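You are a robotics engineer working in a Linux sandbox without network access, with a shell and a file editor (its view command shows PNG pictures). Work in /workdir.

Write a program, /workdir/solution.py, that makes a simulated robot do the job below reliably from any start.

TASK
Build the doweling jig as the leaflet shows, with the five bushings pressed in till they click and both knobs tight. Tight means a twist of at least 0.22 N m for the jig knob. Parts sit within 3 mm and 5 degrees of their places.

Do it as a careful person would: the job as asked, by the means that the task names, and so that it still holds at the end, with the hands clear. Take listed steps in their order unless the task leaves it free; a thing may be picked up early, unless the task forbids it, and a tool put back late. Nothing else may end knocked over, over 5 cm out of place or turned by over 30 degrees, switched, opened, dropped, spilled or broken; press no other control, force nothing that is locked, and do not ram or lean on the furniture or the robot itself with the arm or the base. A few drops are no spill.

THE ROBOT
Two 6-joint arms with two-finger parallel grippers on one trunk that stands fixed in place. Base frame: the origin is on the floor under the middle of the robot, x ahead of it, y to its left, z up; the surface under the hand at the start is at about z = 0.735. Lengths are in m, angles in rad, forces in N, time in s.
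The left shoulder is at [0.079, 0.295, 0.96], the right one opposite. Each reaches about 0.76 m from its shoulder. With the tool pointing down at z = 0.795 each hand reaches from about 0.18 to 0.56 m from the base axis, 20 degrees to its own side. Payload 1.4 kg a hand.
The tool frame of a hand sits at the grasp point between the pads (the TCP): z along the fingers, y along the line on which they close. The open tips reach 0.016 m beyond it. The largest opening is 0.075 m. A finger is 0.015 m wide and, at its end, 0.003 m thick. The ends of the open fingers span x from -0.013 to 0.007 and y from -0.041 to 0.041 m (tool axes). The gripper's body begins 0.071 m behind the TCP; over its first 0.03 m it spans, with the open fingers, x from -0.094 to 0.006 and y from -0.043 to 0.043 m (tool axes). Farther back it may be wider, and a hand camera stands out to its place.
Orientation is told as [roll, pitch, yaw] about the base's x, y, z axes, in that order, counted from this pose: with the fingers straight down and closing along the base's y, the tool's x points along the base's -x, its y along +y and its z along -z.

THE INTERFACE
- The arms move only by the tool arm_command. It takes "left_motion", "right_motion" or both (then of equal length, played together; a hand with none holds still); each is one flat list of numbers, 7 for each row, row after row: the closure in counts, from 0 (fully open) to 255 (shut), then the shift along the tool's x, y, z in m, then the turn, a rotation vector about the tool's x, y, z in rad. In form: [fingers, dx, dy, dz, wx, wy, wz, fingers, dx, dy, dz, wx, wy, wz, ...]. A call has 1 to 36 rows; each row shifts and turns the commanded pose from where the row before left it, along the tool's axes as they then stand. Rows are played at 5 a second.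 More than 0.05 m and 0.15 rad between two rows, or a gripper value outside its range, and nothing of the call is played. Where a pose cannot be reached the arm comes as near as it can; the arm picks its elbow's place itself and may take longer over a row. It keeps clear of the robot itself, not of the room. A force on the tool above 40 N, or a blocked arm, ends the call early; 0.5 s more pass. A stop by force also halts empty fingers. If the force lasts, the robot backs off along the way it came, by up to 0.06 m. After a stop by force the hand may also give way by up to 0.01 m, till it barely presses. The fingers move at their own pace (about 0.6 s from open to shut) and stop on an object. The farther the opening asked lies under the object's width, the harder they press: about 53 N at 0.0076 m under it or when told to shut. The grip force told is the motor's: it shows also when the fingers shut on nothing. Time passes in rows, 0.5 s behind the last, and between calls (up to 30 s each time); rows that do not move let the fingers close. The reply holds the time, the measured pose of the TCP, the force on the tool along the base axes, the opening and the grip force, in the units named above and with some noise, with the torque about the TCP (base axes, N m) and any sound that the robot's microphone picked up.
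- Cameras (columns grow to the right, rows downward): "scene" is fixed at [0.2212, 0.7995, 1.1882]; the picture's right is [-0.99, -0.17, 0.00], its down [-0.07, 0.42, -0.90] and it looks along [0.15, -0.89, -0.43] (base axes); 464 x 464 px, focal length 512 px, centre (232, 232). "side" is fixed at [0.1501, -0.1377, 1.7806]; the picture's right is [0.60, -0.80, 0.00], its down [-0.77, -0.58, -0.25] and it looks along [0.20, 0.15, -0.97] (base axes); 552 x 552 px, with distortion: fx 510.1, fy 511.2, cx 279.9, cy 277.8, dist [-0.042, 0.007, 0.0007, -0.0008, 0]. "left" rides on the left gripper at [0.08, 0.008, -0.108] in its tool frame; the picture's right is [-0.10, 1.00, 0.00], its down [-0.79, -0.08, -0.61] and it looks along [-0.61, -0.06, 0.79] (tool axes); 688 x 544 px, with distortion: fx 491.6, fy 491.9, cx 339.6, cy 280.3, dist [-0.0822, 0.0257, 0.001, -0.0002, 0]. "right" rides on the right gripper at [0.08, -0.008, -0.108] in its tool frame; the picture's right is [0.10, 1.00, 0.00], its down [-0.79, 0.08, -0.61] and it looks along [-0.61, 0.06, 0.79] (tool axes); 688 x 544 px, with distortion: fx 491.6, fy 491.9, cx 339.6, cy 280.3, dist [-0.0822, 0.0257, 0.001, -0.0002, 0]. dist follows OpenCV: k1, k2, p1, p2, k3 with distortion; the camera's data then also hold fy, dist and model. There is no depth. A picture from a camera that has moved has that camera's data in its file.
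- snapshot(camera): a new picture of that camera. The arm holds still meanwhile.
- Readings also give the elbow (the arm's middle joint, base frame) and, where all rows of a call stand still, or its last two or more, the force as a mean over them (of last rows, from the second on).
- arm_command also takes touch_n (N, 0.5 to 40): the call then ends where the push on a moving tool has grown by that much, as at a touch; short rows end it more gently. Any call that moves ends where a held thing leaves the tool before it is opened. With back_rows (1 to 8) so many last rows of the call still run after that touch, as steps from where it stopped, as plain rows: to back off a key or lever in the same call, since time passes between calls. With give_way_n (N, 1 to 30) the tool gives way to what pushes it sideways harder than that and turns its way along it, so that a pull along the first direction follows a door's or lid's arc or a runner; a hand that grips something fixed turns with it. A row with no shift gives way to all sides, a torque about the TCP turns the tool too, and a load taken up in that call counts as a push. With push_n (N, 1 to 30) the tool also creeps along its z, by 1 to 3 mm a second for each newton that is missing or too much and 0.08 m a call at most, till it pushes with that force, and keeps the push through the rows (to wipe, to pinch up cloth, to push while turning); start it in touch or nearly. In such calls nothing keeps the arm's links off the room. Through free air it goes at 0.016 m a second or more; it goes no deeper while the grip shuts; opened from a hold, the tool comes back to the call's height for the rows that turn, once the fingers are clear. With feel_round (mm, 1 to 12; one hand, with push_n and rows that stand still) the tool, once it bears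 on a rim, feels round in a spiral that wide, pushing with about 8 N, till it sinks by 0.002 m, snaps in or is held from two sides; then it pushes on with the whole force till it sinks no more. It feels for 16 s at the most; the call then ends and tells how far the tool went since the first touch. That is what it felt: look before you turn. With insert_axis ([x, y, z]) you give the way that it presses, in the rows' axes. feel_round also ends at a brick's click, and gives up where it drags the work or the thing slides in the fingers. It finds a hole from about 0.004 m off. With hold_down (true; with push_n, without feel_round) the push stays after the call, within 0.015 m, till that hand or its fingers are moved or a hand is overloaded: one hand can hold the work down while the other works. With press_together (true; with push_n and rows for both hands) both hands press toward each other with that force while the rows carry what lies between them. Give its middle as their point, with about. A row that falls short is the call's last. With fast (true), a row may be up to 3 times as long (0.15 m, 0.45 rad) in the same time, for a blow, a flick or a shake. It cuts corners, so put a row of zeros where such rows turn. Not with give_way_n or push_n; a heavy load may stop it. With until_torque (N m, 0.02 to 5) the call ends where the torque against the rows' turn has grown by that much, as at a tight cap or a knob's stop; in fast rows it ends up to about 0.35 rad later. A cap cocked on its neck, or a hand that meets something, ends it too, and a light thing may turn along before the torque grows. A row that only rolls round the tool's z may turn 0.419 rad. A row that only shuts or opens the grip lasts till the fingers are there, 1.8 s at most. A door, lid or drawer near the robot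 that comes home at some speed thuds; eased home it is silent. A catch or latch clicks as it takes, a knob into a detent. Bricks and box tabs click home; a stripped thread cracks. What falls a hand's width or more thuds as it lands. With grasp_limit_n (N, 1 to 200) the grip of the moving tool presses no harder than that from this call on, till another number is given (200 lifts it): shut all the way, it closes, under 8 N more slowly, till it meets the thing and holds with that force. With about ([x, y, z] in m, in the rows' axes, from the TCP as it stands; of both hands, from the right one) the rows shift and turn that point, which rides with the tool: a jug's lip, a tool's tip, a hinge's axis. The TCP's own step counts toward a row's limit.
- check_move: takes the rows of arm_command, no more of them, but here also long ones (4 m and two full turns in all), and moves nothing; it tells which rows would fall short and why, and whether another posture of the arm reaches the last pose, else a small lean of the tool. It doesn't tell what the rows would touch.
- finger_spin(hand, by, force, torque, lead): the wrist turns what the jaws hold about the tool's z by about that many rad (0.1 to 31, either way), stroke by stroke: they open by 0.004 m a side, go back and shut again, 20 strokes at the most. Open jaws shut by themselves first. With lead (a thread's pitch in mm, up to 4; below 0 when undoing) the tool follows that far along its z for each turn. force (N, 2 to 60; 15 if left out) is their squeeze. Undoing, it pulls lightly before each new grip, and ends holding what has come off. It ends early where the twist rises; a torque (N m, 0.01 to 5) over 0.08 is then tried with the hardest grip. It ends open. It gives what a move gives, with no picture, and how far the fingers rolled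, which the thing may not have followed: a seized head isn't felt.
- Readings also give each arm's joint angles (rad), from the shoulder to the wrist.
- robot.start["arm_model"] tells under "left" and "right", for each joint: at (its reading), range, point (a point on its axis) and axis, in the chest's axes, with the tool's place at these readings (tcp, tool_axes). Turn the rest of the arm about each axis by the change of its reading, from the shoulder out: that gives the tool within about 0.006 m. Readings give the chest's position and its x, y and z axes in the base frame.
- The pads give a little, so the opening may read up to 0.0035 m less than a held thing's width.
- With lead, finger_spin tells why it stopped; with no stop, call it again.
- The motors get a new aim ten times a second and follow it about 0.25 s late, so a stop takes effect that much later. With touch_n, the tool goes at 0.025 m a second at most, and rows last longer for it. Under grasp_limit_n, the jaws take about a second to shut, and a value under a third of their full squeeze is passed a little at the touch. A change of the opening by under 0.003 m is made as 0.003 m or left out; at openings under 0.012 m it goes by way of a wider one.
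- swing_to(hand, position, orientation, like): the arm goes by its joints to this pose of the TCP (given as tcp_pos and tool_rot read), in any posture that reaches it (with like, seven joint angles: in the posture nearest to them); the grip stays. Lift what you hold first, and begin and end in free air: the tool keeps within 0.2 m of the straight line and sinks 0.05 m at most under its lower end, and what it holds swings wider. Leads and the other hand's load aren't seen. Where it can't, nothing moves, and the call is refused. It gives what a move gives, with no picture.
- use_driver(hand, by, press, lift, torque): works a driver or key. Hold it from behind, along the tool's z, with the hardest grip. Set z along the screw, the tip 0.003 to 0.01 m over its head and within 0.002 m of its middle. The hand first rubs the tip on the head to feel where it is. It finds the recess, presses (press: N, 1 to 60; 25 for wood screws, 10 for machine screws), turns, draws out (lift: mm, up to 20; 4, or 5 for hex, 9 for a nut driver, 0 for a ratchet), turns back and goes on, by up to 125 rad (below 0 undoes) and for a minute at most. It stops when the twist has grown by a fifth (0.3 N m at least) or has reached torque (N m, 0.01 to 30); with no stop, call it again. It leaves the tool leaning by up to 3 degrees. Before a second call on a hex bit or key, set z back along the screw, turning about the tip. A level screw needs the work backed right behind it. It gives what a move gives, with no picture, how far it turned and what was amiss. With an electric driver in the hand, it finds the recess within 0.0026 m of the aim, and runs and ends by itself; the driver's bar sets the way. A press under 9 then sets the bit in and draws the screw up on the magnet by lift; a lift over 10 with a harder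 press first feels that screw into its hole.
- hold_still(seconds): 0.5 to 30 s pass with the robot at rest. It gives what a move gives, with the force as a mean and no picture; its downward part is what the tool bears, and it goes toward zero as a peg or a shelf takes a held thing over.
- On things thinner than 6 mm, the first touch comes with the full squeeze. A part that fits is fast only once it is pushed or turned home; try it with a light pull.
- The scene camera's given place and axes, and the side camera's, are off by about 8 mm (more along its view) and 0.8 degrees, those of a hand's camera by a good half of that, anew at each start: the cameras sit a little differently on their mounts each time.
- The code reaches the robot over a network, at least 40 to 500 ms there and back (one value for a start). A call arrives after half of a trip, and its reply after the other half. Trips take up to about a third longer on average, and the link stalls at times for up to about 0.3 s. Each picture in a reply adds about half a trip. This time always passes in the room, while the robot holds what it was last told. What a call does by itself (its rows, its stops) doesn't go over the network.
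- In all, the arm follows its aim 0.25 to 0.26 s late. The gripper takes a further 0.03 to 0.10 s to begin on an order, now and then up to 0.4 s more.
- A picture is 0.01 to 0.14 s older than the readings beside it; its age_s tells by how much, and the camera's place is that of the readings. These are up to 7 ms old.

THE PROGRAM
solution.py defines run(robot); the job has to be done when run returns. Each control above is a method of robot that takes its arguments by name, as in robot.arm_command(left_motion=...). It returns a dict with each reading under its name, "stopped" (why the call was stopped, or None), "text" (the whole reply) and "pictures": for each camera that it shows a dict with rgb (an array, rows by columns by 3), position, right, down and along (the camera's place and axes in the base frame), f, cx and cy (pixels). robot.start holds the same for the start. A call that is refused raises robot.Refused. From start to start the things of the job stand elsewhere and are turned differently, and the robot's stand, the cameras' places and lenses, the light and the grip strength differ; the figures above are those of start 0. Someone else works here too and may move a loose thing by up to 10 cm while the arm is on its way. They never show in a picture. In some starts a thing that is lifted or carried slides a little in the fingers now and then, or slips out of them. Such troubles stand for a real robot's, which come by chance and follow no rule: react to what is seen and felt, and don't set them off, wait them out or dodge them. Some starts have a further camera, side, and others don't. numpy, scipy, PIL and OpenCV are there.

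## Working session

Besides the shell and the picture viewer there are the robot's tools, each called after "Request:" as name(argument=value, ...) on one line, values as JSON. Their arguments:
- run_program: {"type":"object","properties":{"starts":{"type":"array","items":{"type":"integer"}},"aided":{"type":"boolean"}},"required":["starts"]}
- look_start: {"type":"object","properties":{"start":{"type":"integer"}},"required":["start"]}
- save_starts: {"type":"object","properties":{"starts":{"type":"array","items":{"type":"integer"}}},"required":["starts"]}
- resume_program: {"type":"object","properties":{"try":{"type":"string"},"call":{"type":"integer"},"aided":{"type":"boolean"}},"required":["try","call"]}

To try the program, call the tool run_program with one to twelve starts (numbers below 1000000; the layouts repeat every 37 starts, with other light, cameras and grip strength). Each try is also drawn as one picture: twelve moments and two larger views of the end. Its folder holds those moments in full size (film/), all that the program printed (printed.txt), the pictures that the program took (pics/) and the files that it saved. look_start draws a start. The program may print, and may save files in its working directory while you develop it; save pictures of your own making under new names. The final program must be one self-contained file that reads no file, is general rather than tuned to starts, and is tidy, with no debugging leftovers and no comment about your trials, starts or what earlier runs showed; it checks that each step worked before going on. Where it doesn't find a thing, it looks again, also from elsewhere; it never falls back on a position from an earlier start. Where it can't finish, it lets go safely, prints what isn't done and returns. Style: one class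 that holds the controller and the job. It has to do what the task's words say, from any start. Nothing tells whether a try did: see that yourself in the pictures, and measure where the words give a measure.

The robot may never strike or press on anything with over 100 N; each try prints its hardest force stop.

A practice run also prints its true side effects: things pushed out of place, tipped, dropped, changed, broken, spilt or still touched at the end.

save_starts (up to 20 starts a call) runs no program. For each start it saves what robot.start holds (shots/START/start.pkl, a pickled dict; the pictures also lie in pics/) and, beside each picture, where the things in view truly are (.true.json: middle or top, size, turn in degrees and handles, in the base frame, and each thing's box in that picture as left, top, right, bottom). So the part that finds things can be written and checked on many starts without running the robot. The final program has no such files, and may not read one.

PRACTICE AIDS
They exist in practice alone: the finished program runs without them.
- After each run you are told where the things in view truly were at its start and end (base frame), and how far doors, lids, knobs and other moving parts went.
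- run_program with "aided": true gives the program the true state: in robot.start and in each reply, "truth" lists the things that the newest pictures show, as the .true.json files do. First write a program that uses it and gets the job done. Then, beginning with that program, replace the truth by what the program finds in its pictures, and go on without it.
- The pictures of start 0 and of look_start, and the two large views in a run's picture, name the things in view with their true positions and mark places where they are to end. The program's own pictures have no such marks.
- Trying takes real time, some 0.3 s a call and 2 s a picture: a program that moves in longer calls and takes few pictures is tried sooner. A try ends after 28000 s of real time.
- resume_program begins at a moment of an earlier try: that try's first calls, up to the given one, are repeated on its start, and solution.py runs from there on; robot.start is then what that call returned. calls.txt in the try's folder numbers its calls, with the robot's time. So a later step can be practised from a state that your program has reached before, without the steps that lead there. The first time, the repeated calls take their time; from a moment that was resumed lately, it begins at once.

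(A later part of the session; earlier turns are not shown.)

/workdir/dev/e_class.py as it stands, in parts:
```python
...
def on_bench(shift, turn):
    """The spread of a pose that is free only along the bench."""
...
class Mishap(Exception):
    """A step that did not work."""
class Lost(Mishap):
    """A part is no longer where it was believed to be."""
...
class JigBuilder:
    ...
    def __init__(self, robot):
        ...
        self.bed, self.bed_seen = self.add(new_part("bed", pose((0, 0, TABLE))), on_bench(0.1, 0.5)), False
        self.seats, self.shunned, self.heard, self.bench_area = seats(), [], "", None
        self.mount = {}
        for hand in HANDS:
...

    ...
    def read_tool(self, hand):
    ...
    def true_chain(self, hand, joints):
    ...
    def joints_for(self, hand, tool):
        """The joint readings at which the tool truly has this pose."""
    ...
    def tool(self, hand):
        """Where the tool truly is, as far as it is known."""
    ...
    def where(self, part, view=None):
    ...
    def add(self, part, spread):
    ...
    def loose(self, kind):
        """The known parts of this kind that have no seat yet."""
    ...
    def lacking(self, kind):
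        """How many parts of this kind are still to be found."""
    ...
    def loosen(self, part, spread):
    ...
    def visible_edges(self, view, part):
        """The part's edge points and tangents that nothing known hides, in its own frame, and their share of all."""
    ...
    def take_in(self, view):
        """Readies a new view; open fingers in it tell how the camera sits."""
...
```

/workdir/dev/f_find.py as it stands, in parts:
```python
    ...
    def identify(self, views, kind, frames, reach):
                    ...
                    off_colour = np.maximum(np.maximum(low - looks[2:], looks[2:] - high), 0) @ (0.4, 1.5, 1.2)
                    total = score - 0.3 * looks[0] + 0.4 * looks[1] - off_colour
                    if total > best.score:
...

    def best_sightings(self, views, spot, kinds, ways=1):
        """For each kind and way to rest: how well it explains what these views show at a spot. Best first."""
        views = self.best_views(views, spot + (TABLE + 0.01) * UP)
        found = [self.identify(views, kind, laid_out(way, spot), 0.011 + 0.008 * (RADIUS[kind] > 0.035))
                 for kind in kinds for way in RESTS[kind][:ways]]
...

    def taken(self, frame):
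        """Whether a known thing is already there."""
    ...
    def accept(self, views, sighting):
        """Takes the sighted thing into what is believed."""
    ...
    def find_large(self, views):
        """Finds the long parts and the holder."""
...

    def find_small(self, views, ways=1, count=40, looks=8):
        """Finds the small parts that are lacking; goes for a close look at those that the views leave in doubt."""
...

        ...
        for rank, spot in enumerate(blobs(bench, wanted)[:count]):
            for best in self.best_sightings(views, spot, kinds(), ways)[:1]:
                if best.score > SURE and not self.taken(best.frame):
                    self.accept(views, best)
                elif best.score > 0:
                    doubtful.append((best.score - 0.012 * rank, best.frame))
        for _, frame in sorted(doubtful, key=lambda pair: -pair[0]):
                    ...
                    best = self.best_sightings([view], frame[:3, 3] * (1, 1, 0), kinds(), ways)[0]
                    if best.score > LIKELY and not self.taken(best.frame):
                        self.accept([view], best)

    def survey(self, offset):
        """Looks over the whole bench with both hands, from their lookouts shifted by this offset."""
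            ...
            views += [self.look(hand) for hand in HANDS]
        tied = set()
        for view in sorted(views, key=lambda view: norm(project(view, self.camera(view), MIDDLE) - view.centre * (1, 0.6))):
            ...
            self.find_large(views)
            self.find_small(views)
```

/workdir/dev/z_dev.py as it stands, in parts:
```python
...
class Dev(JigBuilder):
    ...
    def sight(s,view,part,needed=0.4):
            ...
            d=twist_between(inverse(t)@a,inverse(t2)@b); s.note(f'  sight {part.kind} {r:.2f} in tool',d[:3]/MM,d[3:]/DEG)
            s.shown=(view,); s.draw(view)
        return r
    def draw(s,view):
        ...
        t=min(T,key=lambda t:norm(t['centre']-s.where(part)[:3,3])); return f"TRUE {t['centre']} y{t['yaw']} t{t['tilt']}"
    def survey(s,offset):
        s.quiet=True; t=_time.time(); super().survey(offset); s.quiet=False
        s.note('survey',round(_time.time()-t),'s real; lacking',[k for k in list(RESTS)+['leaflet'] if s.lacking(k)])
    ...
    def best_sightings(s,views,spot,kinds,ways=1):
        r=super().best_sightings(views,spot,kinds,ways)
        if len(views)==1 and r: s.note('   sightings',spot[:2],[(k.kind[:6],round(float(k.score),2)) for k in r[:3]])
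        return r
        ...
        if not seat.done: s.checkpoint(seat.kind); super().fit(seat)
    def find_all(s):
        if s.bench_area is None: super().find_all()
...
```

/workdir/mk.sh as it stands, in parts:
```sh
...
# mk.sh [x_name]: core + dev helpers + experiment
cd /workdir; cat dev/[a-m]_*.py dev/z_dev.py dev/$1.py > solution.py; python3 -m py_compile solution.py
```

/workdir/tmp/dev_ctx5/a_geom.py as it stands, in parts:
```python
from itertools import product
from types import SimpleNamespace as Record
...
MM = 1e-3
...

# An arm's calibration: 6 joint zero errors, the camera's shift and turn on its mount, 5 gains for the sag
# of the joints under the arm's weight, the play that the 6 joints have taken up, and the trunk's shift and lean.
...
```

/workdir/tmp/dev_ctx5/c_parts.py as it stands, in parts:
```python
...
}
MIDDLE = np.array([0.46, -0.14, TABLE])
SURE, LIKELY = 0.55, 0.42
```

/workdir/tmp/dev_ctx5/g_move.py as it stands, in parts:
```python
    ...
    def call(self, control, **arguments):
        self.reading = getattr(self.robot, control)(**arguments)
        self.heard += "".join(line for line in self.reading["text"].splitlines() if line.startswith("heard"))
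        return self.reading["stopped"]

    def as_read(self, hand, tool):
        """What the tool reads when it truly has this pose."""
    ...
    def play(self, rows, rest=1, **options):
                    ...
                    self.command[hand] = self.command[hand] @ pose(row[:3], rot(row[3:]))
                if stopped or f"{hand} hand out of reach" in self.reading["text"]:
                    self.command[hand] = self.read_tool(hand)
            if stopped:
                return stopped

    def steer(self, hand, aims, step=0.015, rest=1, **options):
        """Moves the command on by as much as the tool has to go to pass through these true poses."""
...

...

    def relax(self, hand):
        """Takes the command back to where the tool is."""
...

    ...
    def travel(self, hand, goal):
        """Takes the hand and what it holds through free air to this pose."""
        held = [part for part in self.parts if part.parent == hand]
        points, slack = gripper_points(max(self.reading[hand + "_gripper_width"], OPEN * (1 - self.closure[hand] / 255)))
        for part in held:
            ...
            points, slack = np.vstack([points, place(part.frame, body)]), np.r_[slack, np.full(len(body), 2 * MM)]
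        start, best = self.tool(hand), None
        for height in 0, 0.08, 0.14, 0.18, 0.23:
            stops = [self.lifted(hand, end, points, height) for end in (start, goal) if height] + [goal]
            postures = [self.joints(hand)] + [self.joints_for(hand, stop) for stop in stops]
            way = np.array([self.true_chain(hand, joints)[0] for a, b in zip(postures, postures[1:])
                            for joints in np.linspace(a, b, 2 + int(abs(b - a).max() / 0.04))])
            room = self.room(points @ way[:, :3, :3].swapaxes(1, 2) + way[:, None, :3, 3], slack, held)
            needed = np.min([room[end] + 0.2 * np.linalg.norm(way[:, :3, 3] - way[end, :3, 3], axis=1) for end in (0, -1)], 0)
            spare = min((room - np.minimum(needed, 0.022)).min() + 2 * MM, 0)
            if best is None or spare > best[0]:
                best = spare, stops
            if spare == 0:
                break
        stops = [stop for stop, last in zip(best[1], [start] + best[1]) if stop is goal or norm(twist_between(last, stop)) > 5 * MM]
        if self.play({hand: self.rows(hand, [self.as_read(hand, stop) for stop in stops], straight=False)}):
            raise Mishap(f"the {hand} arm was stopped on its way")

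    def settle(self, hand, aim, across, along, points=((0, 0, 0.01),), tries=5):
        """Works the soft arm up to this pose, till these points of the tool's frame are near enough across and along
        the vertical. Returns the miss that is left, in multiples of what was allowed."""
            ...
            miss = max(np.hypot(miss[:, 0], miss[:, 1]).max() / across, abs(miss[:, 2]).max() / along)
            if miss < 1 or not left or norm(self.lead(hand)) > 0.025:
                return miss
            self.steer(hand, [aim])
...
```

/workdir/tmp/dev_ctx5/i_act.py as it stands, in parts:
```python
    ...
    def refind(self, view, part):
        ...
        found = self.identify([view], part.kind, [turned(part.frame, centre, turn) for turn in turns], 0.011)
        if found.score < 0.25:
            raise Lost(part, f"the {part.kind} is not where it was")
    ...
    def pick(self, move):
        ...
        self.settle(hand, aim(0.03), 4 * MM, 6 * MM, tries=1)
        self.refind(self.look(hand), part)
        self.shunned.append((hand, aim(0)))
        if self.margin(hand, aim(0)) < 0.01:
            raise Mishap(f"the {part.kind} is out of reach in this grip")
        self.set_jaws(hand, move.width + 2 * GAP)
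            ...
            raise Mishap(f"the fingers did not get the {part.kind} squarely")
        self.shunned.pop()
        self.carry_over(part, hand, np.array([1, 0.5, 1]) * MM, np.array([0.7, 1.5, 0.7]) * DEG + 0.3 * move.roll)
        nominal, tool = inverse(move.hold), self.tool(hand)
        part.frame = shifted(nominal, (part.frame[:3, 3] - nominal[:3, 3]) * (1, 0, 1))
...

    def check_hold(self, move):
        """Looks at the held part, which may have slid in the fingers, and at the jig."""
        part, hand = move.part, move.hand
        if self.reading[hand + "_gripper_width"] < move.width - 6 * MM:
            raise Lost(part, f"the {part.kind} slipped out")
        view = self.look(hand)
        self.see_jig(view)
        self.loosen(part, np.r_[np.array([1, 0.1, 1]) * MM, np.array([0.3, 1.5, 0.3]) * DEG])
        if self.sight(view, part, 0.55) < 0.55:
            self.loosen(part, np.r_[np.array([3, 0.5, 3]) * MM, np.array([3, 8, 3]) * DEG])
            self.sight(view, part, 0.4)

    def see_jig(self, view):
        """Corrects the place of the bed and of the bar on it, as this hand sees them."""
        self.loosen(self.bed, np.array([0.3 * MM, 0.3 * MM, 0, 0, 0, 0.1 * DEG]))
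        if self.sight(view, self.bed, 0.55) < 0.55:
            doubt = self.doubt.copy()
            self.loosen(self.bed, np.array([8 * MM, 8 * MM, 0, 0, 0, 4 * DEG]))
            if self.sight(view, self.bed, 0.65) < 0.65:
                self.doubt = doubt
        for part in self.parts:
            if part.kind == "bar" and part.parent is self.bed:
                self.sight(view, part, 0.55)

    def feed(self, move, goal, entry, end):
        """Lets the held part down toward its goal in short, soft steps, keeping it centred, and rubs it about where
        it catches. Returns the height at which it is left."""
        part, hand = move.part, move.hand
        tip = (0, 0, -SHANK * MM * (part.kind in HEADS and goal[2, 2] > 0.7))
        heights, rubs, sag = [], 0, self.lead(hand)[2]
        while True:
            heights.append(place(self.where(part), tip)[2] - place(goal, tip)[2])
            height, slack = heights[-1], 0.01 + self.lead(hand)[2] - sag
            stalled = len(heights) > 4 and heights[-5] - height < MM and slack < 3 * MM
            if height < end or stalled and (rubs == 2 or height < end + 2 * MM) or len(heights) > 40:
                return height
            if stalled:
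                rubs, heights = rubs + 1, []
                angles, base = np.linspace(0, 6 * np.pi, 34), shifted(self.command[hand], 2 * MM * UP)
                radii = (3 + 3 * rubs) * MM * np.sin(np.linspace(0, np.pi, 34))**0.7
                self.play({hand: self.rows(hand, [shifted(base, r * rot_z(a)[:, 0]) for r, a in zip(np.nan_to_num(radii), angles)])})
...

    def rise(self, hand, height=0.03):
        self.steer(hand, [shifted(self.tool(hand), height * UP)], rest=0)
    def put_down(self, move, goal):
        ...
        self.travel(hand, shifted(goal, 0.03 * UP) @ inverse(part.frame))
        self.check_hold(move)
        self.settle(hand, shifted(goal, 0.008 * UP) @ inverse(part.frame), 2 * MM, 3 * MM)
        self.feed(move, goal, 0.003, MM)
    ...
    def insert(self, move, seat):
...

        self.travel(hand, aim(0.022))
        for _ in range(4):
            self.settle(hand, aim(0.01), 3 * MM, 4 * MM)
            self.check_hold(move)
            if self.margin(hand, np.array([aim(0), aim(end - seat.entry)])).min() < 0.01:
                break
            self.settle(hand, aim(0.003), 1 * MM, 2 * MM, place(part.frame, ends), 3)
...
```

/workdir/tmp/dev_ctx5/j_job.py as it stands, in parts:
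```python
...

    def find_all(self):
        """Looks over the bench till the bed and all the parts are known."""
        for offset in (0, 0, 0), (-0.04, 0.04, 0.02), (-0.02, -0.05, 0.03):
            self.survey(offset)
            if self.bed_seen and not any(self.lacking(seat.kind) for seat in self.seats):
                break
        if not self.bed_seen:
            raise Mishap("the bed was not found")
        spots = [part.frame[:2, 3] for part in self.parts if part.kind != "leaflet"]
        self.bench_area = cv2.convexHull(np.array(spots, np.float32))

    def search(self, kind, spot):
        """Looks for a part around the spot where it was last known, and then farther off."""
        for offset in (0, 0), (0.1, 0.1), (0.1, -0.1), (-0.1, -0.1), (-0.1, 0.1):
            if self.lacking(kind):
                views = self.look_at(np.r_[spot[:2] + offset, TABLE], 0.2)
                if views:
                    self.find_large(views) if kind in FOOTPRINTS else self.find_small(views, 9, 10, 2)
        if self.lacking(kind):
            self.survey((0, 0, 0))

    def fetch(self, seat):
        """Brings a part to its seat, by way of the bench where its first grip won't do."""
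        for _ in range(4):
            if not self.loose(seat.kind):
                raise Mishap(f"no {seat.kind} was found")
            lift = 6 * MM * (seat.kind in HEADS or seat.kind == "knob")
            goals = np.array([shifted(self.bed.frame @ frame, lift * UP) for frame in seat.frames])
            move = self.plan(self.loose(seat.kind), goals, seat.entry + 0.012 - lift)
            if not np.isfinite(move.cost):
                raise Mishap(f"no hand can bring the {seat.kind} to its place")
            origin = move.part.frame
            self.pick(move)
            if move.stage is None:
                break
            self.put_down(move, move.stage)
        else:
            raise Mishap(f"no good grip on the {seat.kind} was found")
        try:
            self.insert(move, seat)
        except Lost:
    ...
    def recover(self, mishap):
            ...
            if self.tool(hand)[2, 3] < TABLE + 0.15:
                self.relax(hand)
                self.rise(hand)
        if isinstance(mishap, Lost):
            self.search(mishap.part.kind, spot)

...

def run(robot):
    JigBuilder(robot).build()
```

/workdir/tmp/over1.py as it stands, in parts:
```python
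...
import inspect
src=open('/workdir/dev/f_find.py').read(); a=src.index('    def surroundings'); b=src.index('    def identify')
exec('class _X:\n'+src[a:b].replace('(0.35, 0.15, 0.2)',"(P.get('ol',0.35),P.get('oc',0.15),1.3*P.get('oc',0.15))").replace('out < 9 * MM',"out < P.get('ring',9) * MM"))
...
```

```bash
cd /workdir; cp -r dev tmp/dev_ctx6; cat > tmp/ed.py <<'E'
def sub(f,a,b,n=1):
    p='/workdir/dev/'+f; s=open(p).read()
    assert s.count(a)>=1 and (n==0 or s.count(a)==n),(f,s.count(a),a[:70])
    open(p,'w').write(s.replace(a,b))
def between(f,a,b,new):
    p='/workdir/dev/'+f; s=open(p).read(); assert s.count(a)==1,(f,s.count(a),a); i=s.index(a); j=s.index(b,i+1) if b else len(s)
    open(p,'w').write(s[:i]+new+s[j:])
E
python3 - <<'E'
exec(open('/workdir/tmp/ed.py').read())
# recognition
sub('f_find.py',"total = score - 0.3 * looks[0] + 0.4 * looks[1] - off_colour","total = score * (1 + 1.4 * looks[1]) - 0.22 * looks[0] - off_colour")
sub('c_parts.py',"SURE, LIKELY = 0.55, 0.42","SURE, LIKELY, FAINT = 0.52, 0.42, 0.28")
sub('f_find.py',"0.011 + 0.008 * (RADIUS[kind] > 0.035)","0.014 + 0.005 * (RADIUS[kind] > 0.035)")
sub('f_find.py',"ways=1, count=40, looks=8","ways=1, count=60, looks=8")
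sub('f_find.py',"""            for best in self.best_sightings(views, spot, kinds(), ways)[:1]:
                if best.score > SURE and not self.taken(best.frame):
                    self.accept(views, best)
                elif best.score > 0:
                    doubtful.append((best.score - 0.012 * rank, best.frame))""","""            for best in self.best_sightings(views, spot, kinds(), ways)[:1]:
                if best.score > SURE:
                    self.accept(views, best)
                elif best.score > 0.2:
                    doubtful.append((best.score - 0.004 * rank, best.frame))""")
sub('f_find.py',"""                    if best.score > LIKELY and not self.taken(best.frame):""","""                    if best.score > LIKELY:""")
between('f_find.py',"    def survey(self, offset):","        tied = set()",'''    def survey(self, ways=1):
        """Looks over the whole bench with both hands, each time from somewhat other places."""
        offset, views = SURVEY_OFFSETS[self.surveys % len(SURVEY_OFFSETS)], []
        for hand in HANDS:
            self.set_jaws(hand, OPEN)
            if self.surveys:
                self.park(hand)
        self.surveys += 1
        for lookouts in zip(*LOOKOUTS.values()):
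            aims = {hand: within_range(hand, pose(np.add(at[:3], offset), rot_z(at[4]) @ rot_y(at[3]) @ DOWN))
                    for hand, at in zip(HANDS, lookouts)}
            self.play({hand: self.rows(hand, [aim], straight=False) for hand, aim in aims.items()}, rest=2)
            views += [self.look(hand) for hand in HANDS]
''')
sub('f_find.py',"            self.find_small(views)\n","            self.find_small(views, ways)\n")
sub('c_parts.py',"MIDDLE = ","SURVEY_OFFSETS = (0, 0, 0), (-0.04, 0.04, 0.02), (-0.02, -0.05, 0.03), (0.03, 0.02, -0.02)\nMIDDLE = ")
sub('a_geom.py',"# An arm's calibration:",'''def within_range(hand, tool):
    return chain(hand, np.clip(solve_joints(hand, tool), JOINT_LOW + 0.05, JOINT_HIGH - 0.05))[0]


# An arm's calibration:''')
sub('e_class.py',"""        self.seats, self.shunned, self.heard, self.bench_area = seats(), [], "", None
""","""        self.seats, self.shunned, self.heard = seats(), [], ""
        self.surveys, self.bench_area, self.carried = 0, None, None
""")
# moving
sub('g_move.py',"""        self.reading = getattr(self.robot, control)(**arguments)
""","""        try:
            self.reading = getattr(self.robot, control)(**arguments)
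        except self.robot.Refused as refusal:
            raise Mishap(f"a move was refused ({refusal})") from refusal
""")
sub('g_move.py',"""                if stopped or f"{hand} hand out of reach" in self.reading["text"]:
                    self.command[hand] = self.read_tool(hand)
            if stopped:
                return stopped
""","""                if stopped or "out of reach" in self.reading["text"]:
                    self.command[hand] = self.read_tool(hand)
            if stopped and self.carried and "left the tool" in stopped:
                raise Lost(self.carried.part, f"the {self.carried.part.kind} slipped out")
            if stopped:
                return stopped
""")
between('g_move.py',"        start, best = self.tool(hand), None","    def settle(",'''        start, best = self.tool(hand), None
        for height in 0, 0.08, 0.14, 0.18, 0.23:
            stops = [self.lifted(hand, end, points, height) for end in (start, goal) if height] + [goal]
            postures = [self.joints(hand)] + [self.joints_for(hand, stop) for stop in stops]
            way = np.array([self.true_chain(hand, joints)[0] for a, b in zip(postures, postures[1:])
                            for joints in np.linspace(a, b, 2 + int(abs(b - a).max() / 0.04))])
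            swept = points @ way[:, :3, :3].swapaxes(1, 2) + way[:, None, :3, 3]
            room = self.room(swept, slack, held)
            needed = np.min([room[end] + np.linalg.norm((swept - swept[end]) * (0.7, 0.7, 0.1), axis=2).min(1) for end in (0, -1)], 0)
            spare = min((room - np.minimum(needed, 0.028)).min() + 3 * MM, 0)
            if best is None or spare > best[0]:
                best = spare, stops
            if spare == 0:
                break
        stops = [stop for stop, last in zip(best[1], [start] + best[1]) if stop is goal or norm(twist_between(last, stop)) > 5 * MM]
        if self.play({hand: self.rows(hand, np.repeat([self.as_read(hand, stop) for stop in stops], 2, 0), straight=False)}, rest=0):
            raise Mishap(f"the {hand} arm was stopped on its way")

''')
sub('g_move.py',"""        held = [part for part in self.parts if part.parent == hand]
""","""        held = self.held_by(hand)
""")
E
python3 tmp/lead.py 017_start0 right 140 560 | cut -c1-90 | awk '$2>12' | head -40
```

```text
142 26 [-0.44 -3.37  4.75] [-0.51 -0.08  0.01] []
157 14 [-0.18 -4.4  -2.2 ] [-0.93  0.19 -0.45] []
172 35 [-5.9  -8.42 -7.99] [-1.65  1.67 -0.25] []
177 35 [ -9.79 -12.43  -1.97] [-2.28  2.39 -0.06] []
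197 14 [ 2.95 -3.17  3.39] [-0.23 -0.24  0.03] []
215 18 [-2.3  -2.36  4.49] [-0.37  0.06 -0.49] []
336 23 [ 0.31 -3.41 -2.64] [-0.35  0.28  0.1 ] []
360 35 [-2.74 -4.88 -5.51] [-0.85  0.97 -0.37] []
365 35 [-6.39 -7.99 -5.88] [-1.36  1.7  -0.19] []
387 35 [-2.02 -2.93  0.36] [-0.14  0.53 -0.22] []
392 35 [-2.11 -3.75  0.35] [-0.49  0.32 -0.4 ] []
415 35 [-3.9  -5.48 -1.38] [-0.24  1.25  0.12] []
420 35 [-10.69 -13.47   0.07] [-1.96  2.77 -0.08] []
447 35 [-2.84 -6.24  5.65] [-0.39  0.38 -0.04] []
456 19 [-4.73 -4.28  3.37] [-0.39  0.15 -0.47] []
```

```bash
cd /workdir; python3 - <<'E'
exec(open('/workdir/tmp/ed.py').read())
between('g_move.py',"    def steer(","    def relax(",'''    def steer(self, hand, aims, step=0.015, rest=1, leads=(-np.inf, np.inf)):
        """Moves the command on by as much as the tool has to go to pass through these true poses,
        but keeps its lead over the tool within bounds."""
        here = self.read_tool(hand)
        aims = [twisted(here, np.clip(self.lead(hand) + twist_between(here, self.as_read(hand, aim)), *leads)) for aim in aims]
        return self.play({hand: self.rows(hand, aims, step)}, rest)

    def lead(self, hand):
        """How far the command is shifted and turned beyond the tool; the soft arm pushes in proportion."""
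        return twist_between(self.read_tool(hand), self.command[hand])

''')
sub('g_move.py',"norm(self.lead(hand)) > 0.025:\n                return miss","norm(self.lead(hand)[:3]) > 0.025:\n                return miss")
sub('g_move.py',"""            raise Mishap(f"the {hand} arm was stopped on its way")
""","""            raise Mishap(f"the {hand} arm was stopped on its way")
        if norm(self.lead(hand)[:3]) > 0.025:
            self.command[hand] = self.read_tool(hand)
""")
sub('i_act.py',"if found.score < 0.25:","if found.score < FAINT:")
sub('i_act.py',"""        self.refind(self.look(hand), part)
        self.shunned.append((hand, aim(0)))
""","""        self.shunned.append((hand, aim(0)))
        self.refind(self.look(hand), part)
""")
sub('i_act.py',"""        self.shunned.pop()
""","""        self.shunned.pop()
        self.carried, move.origin = move, part.frame
""")
between('i_act.py',"    def check_hold(","    def rise(",'''    def check_hold(self, move):
        """Looks at the held part, which may have slid in the fingers. Returns the view."""
        part, hand = move.part, move.hand
        if self.reading[hand + "_gripper_width"] < move.width - 6 * MM:
            raise Lost(part, f"the {part.kind} slipped out")
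        view = self.look(hand)
        self.loosen(part, np.r_[np.array([1, 0.1, 1]) * MM, np.array([0.3, 1.5, 0.3]) * DEG])
        if self.sight(view, part, 0.55) < 0.55:
            self.loosen(part, np.r_[np.array([3, 0.5, 3]) * MM, np.array([3, 8, 3]) * DEG])
            self.sight(view, part, 0.4)
        return view

    def see_jig(self, view):
        """Corrects the place of the bed and of what stands on it, as this hand sees them."""
        self.loosen(self.bed, np.array([0.6 * MM, 0.6 * MM, 0, 0, 0, 0.3 * DEG]))
        if self.sight(view, self.bed, 0.7) < 0.7:
            doubt = self.doubt.copy()
            self.loosen(self.bed, np.array([6 * MM, 6 * MM, 0, 0, 0, 3 * DEG]))
            share = self.sight(view, self.bed, 0.6)
            if share < 0.6:
                self.doubt = doubt
            if share < 0.4 and len(self.visible_edges(view, self.bed)[0]) > 60:
                raise Lost(self.bed, "the bed is not where it was")
        for part in self.parts:
            if part.kind in ("spacer", "bar") and part.parent is self.bed:
                self.sight(view, part, 0.6)

    def look_past(self, move, view, tool):
        """Sees the jig from where, beside this pose, the held bar hides it least."""
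        def shown(beside):
            supposed = Record(**{**vars(view), "joints": self.joints_for(move.hand, beside)})
            return sum(len(self.visible_edges(supposed, seat.part)[0]) for seat in self.seats if seat.kind == "spacer")

        besides = [shifted(tool, self.bed.frame[:3, :3] @ (x, y, 0.015)) for x in (0, -0.04, 0.04, -0.08, 0.08) for y in (-0.05, 0.05)]
        besides = [beside for beside in besides if np.isfinite(self.rate(move.hand, beside[None], OPEN, move.part, 0))]
        if besides:
            self.steer(move.hand, [max(besides, key=shown)], 0.025, rest=2)
            self.see_jig(self.check_hold(move))
            self.steer(move.hand, [tool], 0.025)

    def feed(self, move, goal, entry, end):
        """Lets the held part down toward its goal in short, soft steps, keeping it centred, and rubs it about where
        it catches. Returns the height at which it is left."""
        part, hand = move.part, move.hand
        tip = (0, 0, -SHANK * MM * (part.kind in HEADS and goal[2, 2] > 0.7))
        heights, rubs, idle = [], 0, self.lead(hand)
        while True:
            heights.append(place(self.where(part), tip)[2] - place(goal, tip)[2])
            height = heights[-1]
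            most = np.r_[7 * MM, 7 * MM, (18 if end + 3 * MM < height < entry - 3 * MM else 12) * MM, np.full(3, 2 * DEG)]
            stalled = len(heights) > 3 and heights[-4] - height < MM and idle[2] - self.lead(hand)[2] > most[2] - 3 * MM
            if height < end or stalled and (rubs == 2 or height < end + 2 * MM) or len(heights) > 40:
                return height
            if stalled:
                rubs, heights = rubs + 1, []
                shares, base = np.arange(1, 33) / 33, twisted(self.read_tool(hand), idle)
                offsets = [(3 + 3 * rubs) * MM * np.sin(np.pi * share)**0.7 * rot_z(6 * np.pi * share)[:, 0] for share in shares]
                self.play({hand: self.rows(hand, [shifted(base, offset - 9 * MM * UP) for offset in offsets])})
                continue
            step = 3 * MM if abs(height - entry) < 5 * MM else 8 * MM
            aim = shifted(goal, max(height - step, end - 4 * MM) * UP) @ inverse(part.frame)
            if self.steer(hand, [aim], leads=(idle - most, idle + most)):
                return height

    def let_go(self, move):
        self.relax(move.hand)
        self.carried = None
        self.work_jaws(move.hand, move.width + 2 * LET_GO)

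''')
sub('i_act.py',"""        self.travel(hand, aim(0.022))
        for _ in range(4):
            self.settle(hand, aim(0.01), 3 * MM, 4 * MM)
            self.check_hold(move)
""","""        self.travel(hand, aim(0.022))
        for _ in range(4):
            self.settle(hand, aim(0.01), 3 * MM, 4 * MM)
            view = self.check_hold(move)
            self.look_past(move, view, aim(0.01)) if part.kind == "bar" else self.see_jig(view)
""")
sub('i_act.py',"""            self.check_hold(move)
            self.settle(hand, aim(0.002), 0.7""","""            self.see_jig(self.check_hold(move))
            self.settle(hand, aim(0.002), 0.7""")
sub('i_act.py',"""            self.relax(hand)
            self.steer(hand, [aim(0.01)], 0.008)
""","""            self.relax(hand)
            self.steer(hand, [aim(0.01)], 0.008)
            self.loosen(self.bed, np.array([2 * MM, 2 * MM, 0, 0, 0, DEG]))
""")
sub('i_act.py',"""        self.rise(hand)
        self.confirm(seat, share)""","""        self.rise(hand, max(seat.entry + 0.012, 0.035))
        self.confirm(seat, share)""")
between('j_job.py',"    def find_all(","def run(robot)",'''    def find_all(self):
        """Looks over the bench till the bed and all the parts are known."""
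        while self.surveys < 3 and (not self.bed_seen or any(self.lacking(seat.kind) for seat in self.seats)):
            self.survey()
        if not self.bed_seen:
            raise Mishap("the bed was not found")
        spots = [part.frame[:2, 3] for part in self.parts if part.kind != "leaflet"]
        self.bench_area = cv2.convexHull(np.array(spots, np.float32))

    def search(self, kind, spot):
        """Looks for a part around the spot where it was last known."""
        for offset in (0, 0), (0.1, 0.1), (0.1, -0.1), (-0.1, -0.1), (-0.1, 0.1):
            if self.lacking(kind):
                views = self.look_at(np.r_[spot[:2] + offset, TABLE], 0.2)
                if views:
                    self.find_large(views) if kind in FOOTPRINTS else self.find_small(views, 9, 12, 2)

    def fetch(self, seat):
        """Brings a part to its seat, by way of the bench where its first grip won't do."""
        if not self.loose(seat.kind):
            self.survey(9)
        for _ in range(4):
            if not self.loose(seat.kind):
                raise Mishap(f"no {seat.kind} was found")
            lift = 6 * MM * (seat.kind in HEADS or seat.kind == "knob")
            goals = np.array([shifted(self.bed.frame @ frame, lift * UP) for frame in seat.frames])
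            move = self.plan(self.loose(seat.kind), goals, seat.entry + 0.012 - lift)
            if not np.isfinite(move.cost):
                raise Mishap(f"no hand can bring the {seat.kind} to its place")
            self.pick(move)
            if move.stage is None:
                self.insert(move, seat)
                return self.start_knob(move, seat) if seat.kind == "knob" else self.leave_seated(move, seat)
            self.put_down(move, move.stage)
        raise Mishap(f"no good grip on the {seat.kind} was found")

    def recover(self, mishap):
        """Gets the hands empty and clear, and finds again what was lost."""
        lost = getattr(mishap, "part", None)
        if lost and lost is not self.bed:
            spot = self.where(lost)[:3, 3]
            self.parts = [part for part in self.parts if part is not lost]
            self.carried = None
        for hand in HANDS:
            if self.tool(hand)[2, 3] < TABLE + 0.15:
                self.relax(hand)
                self.rise(hand)
        if self.carried:
            self.put_down(self.carried, self.carried.origin)
        if lost is self.bed:
            self.loosen(self.bed, on_bench(0.06, 0.3))
            self.survey()
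        elif lost:
            self.search(lost.kind, spot)

    def fit(self, seat):
        """Does one step of the leaflet; after a mishap it goes on from what then is the case."""
        last = None
        for _ in range(8):
            try:
                if last:
                    print(f"Trying again: {last}.")
                    self.recover(last)
                if seat.part is None:
                    self.fetch(seat)
                if seat.kind in HEADS:
                    self.press(seat)
                if seat.kind == "knob":
                    self.screw_down(seat)
                seat.done = True
                return
            except Mishap as mishap:
                last = mishap
        raise last

    def build(self):
        try:
            self.find_all()
            for seat in self.seats:
                self.fit(seat)
        except Mishap as mishap:
            print(f"Stopped: {mishap}.")
        with suppress(Mishap):
            if self.carried:
                self.put_down(self.carried, self.carried.origin)
        for hand in HANDS:
            with suppress(Mishap):
                self.park(hand)
        undone = [seat.kind for seat in self.seats if not seat.done]
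        print("Not done: " + ", ".join(undone) + "." if undone else "The jig is built.")


''')
sub('a_geom.py',"from itertools import product","from contextlib import suppress\nfrom itertools import product")
sub('z_dev.py',"""    def survey(s,offset):
        s.quiet=True; t=_time.time(); super().survey(offset); s.quiet=False""","""    def survey(s,ways=1):
        s.quiet=True; t=_time.time(); super().survey(ways); s.quiet=False""")
sub('z_dev.py',"if len(views)==1 and r: s.note","if len(views)==1 and r and r[0].score>.2: s.note")
sub('z_dev.py',"""            s.shown=(view,); s.draw(view)""","""            s.shown=(view,)
            if part.kind not in('bed','spacer') or part.parent is not s.bed and part is not s.bed or r<.7: s.draw(view)""")
E
grep -h "sight bed" runs/017_*/printed.txt | awk '{print $5}' | sort -n | uniq -c | head -20; cat tmp/t8.py; ./mk.sh x_full
```

```text
      2 0.00
      1 0.66
      1 0.72
      1 0.75
      3 0.76
      2 0.78
      2 0.79
      3 0.80
      4 0.81
      2 0.82
      2 0.83
      2 0.84
      3 0.85
      2 0.86
      2 0.87
      4 0.88
      2 0.89
      3 0.90
      2 0.91
      1 0.92
exec(open('/workdir/dev/lab.py').read())
for s in map(int,sys.argv[1:]):
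    t0=time.time(); J,V=survey_views(f'007_start{s}'); it=iter(V); asked=[]
    def look(h): v=next(it); J.take_in(v); return v
    J.play=lambda *a,**k:None; J.look=look; J.look_at=lambda spot,d: asked.append(spot) or []
    J.survey((0,0,0))
    T=[t for t in TRUTH[s] if t['name']=='jig bed'][0]; G=J.bed.frame@inverse(pose((*T['centre'][:2],TABLE),rot_z(T['yaw']*DEG)))
    tr=[(NAMES[t['name']],place(G,t['centre'])) for t in TRUTH[s] if t['name'] in NAMES]
    def label(p): d,k=min((norm(c[:2]-p[:2]),k) for k,c in tr); return k if d<0.02 else '-'
    L=[p for p in J.parts if p.kind=='leaflet']
    print(s,'wrong',[p.kind for p in J.parts if p.kind not in('leaflet','holder') and label(p.frame[:3,3])!=p.kind],'lack',[k[:5] for k in RESTS for _ in range(J.lacking(k))],'asked',[label(a)[:5] for a in asked],'leaf',L and (L[0].frame[:2,3]-J.bed.frame[:2,3],round(heading(L[0].frame[:3,0])/DEG)),round(time.time()-t0),flush=True)
```

```bash
cd /workdir; sed -i 's/J.survey((0,0,0))/J.survey()/' tmp/t8.py; export OMP_NUM_THREADS=1 OPENCV_FOR_THREADS_NUM=1; (python3 tmp/t8.py 0 1 20 > tmp/o1 2>&1 &  python3 tmp/t8.py 13 27 36 > tmp/o2 2>&1; wait); cat tmp/o1 tmp/o2
```

```text
0 wrong [] lack [] asked [] leaf (array([ 0.25, -0.02]), -6) 23
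1 wrong [] lack [] asked [] leaf (array([0.24, 0.05]), -4) 29
20 wrong [] lack [] asked [] leaf (array([ 0.26, -0.03]), -6) 33
13 wrong [] lack [] asked [] leaf (array([ 0.24, -0.04]), -7) 28
27 wrong ['bar', 'fence', 'stop', 'small bushing', 'large bushing', 'small bushing', 'spacer', 'knob', 'knob', 'spacer', 'medium bushing'] lack ['washe', 'washe', 'mediu'] asked ['-', '-', '-', '-', '-', '-'] leaf (array([ 0.22, -0.04]), -10) 51
36 wrong ['bar', 'fence', 'stop', 'washer', 'knob', 'knob'] lack ['washe'] asked ['-', '-', '-'] leaf (array([ 0.22, -0.05]), -9) 41
```

```bash
cd /workdir; cat > tmp/t9.py <<'E'
exec(open('/workdir/dev/lab.py').read())
s=int(sys.argv[1])
J,V=survey_views(f'007_start{s}'); it=iter(V)
def look(h): v=next(it); J.take_in(v); return v
J.play=lambda *a,**k:None; J.look=look; J.look_at=lambda spot,d: []
S=J.sight
def sight(v,p,n=0.4):
    r=S(v,p,n)
    if p is J.bed: print(v.hand,V.index(v) if 0 else [i for i,w in enumerate(V) if w is v],round(r,2),n,J.bed.frame[:3,3]*1000,round(heading(J.bed.frame[:3,0])/DEG,1))
    return r
J.sight=sight
J.survey()
print([(t['centre'],t['yaw']) for t in TRUTH[s] if t['name']=='jig bed'])
for p in J.parts:
    c=[t['centre'] for t in TRUTH[s] if NAMES.get(t['name'])==p.kind]
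    if c: print(p.kind,p.frame[:2,3]*1000,(min(c,key=lambda c:norm(c-p.frame[:3,3]))-p.frame[:3,3])[:2]*1000)
sheet([cv2.resize(overlay(J,v),None,fx=.5,fy=.5,interpolation=cv2.INTER_AREA) for v in V],4,f'/workdir/tmp/m{s}.png')
E
export OMP_NUM_THREADS=1; python3 tmp/t9.py 27 > tmp/o1 & python3 tmp/t9.py 36 > tmp/o2; wait; cat tmp/o1 tmp/o2
```

```text
right [3] 0.48 0.4 [ 524.25 -150.29  734.98] 79.8
right [3] 0.49 0.4 [ 523.97 -153.33  734.98] -100.2
right [3] 0.56 0.4 [ 514.9  -184.57  734.98] 80.1
right [3] 0.54 0.4 [ 513.33 -183.59  734.98] -99.9
right [5] 0.56 0.55 [ 519.35 -182.23  734.98] 81.9
right [1] 0.38 0.55 [ 519.35 -182.23  734.98] 81.9
left [4] 0.34 0.4 [ 516.13 -148.61  735.  ] 84.7
left [4] 0.39 0.4 [ 520.92 -179.66  734.98] 81.6
left [6] 0.68 0.4 [ 524.42 -212.59  734.98] 81.1
left [6] 0.31 0.4 [ 521.46 -163.05  734.99] 82.4
left [0] 0.65 0.55 [ 524.76 -236.21  734.98] 82.4
left [2] 0.0 0.55 [ 524.76 -236.21  734.98] 82.4
right [7] 0.12 0.55 [ 524.76 -236.21  734.98] 82.4
left [8] 0.75 0.55 [ 524.66 -237.41  734.99] 82.6
right [11] 0.15 0.55 [ 524.66 -237.41  734.99] 82.6
left [10] 0.0 0.55 [ 524.66 -237.41  734.99] 82.6
right [9] 0.0 0.55 [ 524.66 -237.41  734.99] 82.6
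[([0.531, -0.24, 0.79], -97.0)]
bed [ 531.71 -235.52] [-0.71 -4.48]
bar [ 387.09 -271.23] [14.91 50.23]
fence [ 637.07 -273.  ] [11.93 51.  ]
stop [ 643.36 -409.07] [26.64 55.07]
small bushing [442.89  98.94] [-4.89 -1.94]
large bushing [388.59 -25.24] [-3.59  0.24]
small bushing [518.94  22.42] [-2.94 -3.42]
spacer [ 664.71 -154.57] [11.29 55.57]
knob [ 351.43 -503.71] [42.57 36.71]
knob [ 420.5  -630.36] [45.5  34.36]
spacer [681.07 -91.86] [-5.07 -7.14]
medium bushing [502.12 109.84] [ 0.88 -4.84]
right [3] 0.51 0.4 [ 447.41 -139.66  734.99] 76.8
right [3] 0.47 0.4 [ 475.73 -141.58  735.  ] -102.4
right [3] 0.28 0.4 [470.  -52.5 735. ] 84.0
right [3] 0.32 0.4 [470.  -52.5 735. ] -96.0
right [1] 0.51 0.55 [ 447.41 -139.66  734.99] 76.8
left [6] 0.88 0.4 [ 454.91 -173.19  735.  ] 75.3
left [6] 0.88 0.4 [ 454.14 -172.55  735.  ] 75.2
right [5] 0.64 0.55 [ 459.01 -171.87  734.99] 75.6
left [4] 0.89 0.55 [ 458.07 -180.    734.98] 76.2
left [0] 0.88 0.55 [ 456.04 -182.34  735.  ] 76.8
left [2] 0.0 0.55 [ 456.04 -182.34  735.  ] 76.8
right [7] 0.22 0.55 [ 456.04 -182.34  735.  ] 76.8
left [8] 0.86 0.55 [ 455.99 -182.96  735.  ] 76.8
right [11] 0.0 0.55 [ 455.99 -182.96  735.  ] 76.8
left [10] 0.0 0.55 [ 455.99 -182.96  735.  ] 76.8
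right [9] 0.0 0.55 [ 455.99 -182.96  735.  ] 76.8
[([0.452, -0.194, 0.79], 76.0)]
bed [ 456.52 -180.94] [ -4.52 -13.06]
bar [ 305.15 -207.19] [ 6.85 30.19]
holder [477.    53.86] [  1.   -10.86]
fence [ 518.79 -480.36] [ 9.21 26.36]
spacer [287.36  28.71] [-1.36 -8.71]
small bushing [316.53  88.29] [  3.47 -11.29]
large bushing [520.23 152.24] [  1.77 -12.24]
medium bushing [616.23 112.37] [  1.77 -10.37]
spacer [385.14  76.57] [ 1.86 -9.57]
medium bushing [584.09  10.63] [  1.91 -11.63]
stop [ 410.71 -446.57] [13.29 22.57]
small bushing [383.08 163.28] [  1.92 -12.28]
washer [ 292.88 -509.42] [17.12 21.42]
knob [ 216.79 -423.57] [18.21 21.57]
knob [ 298.36 -411.21] [18.64 21.21]
```

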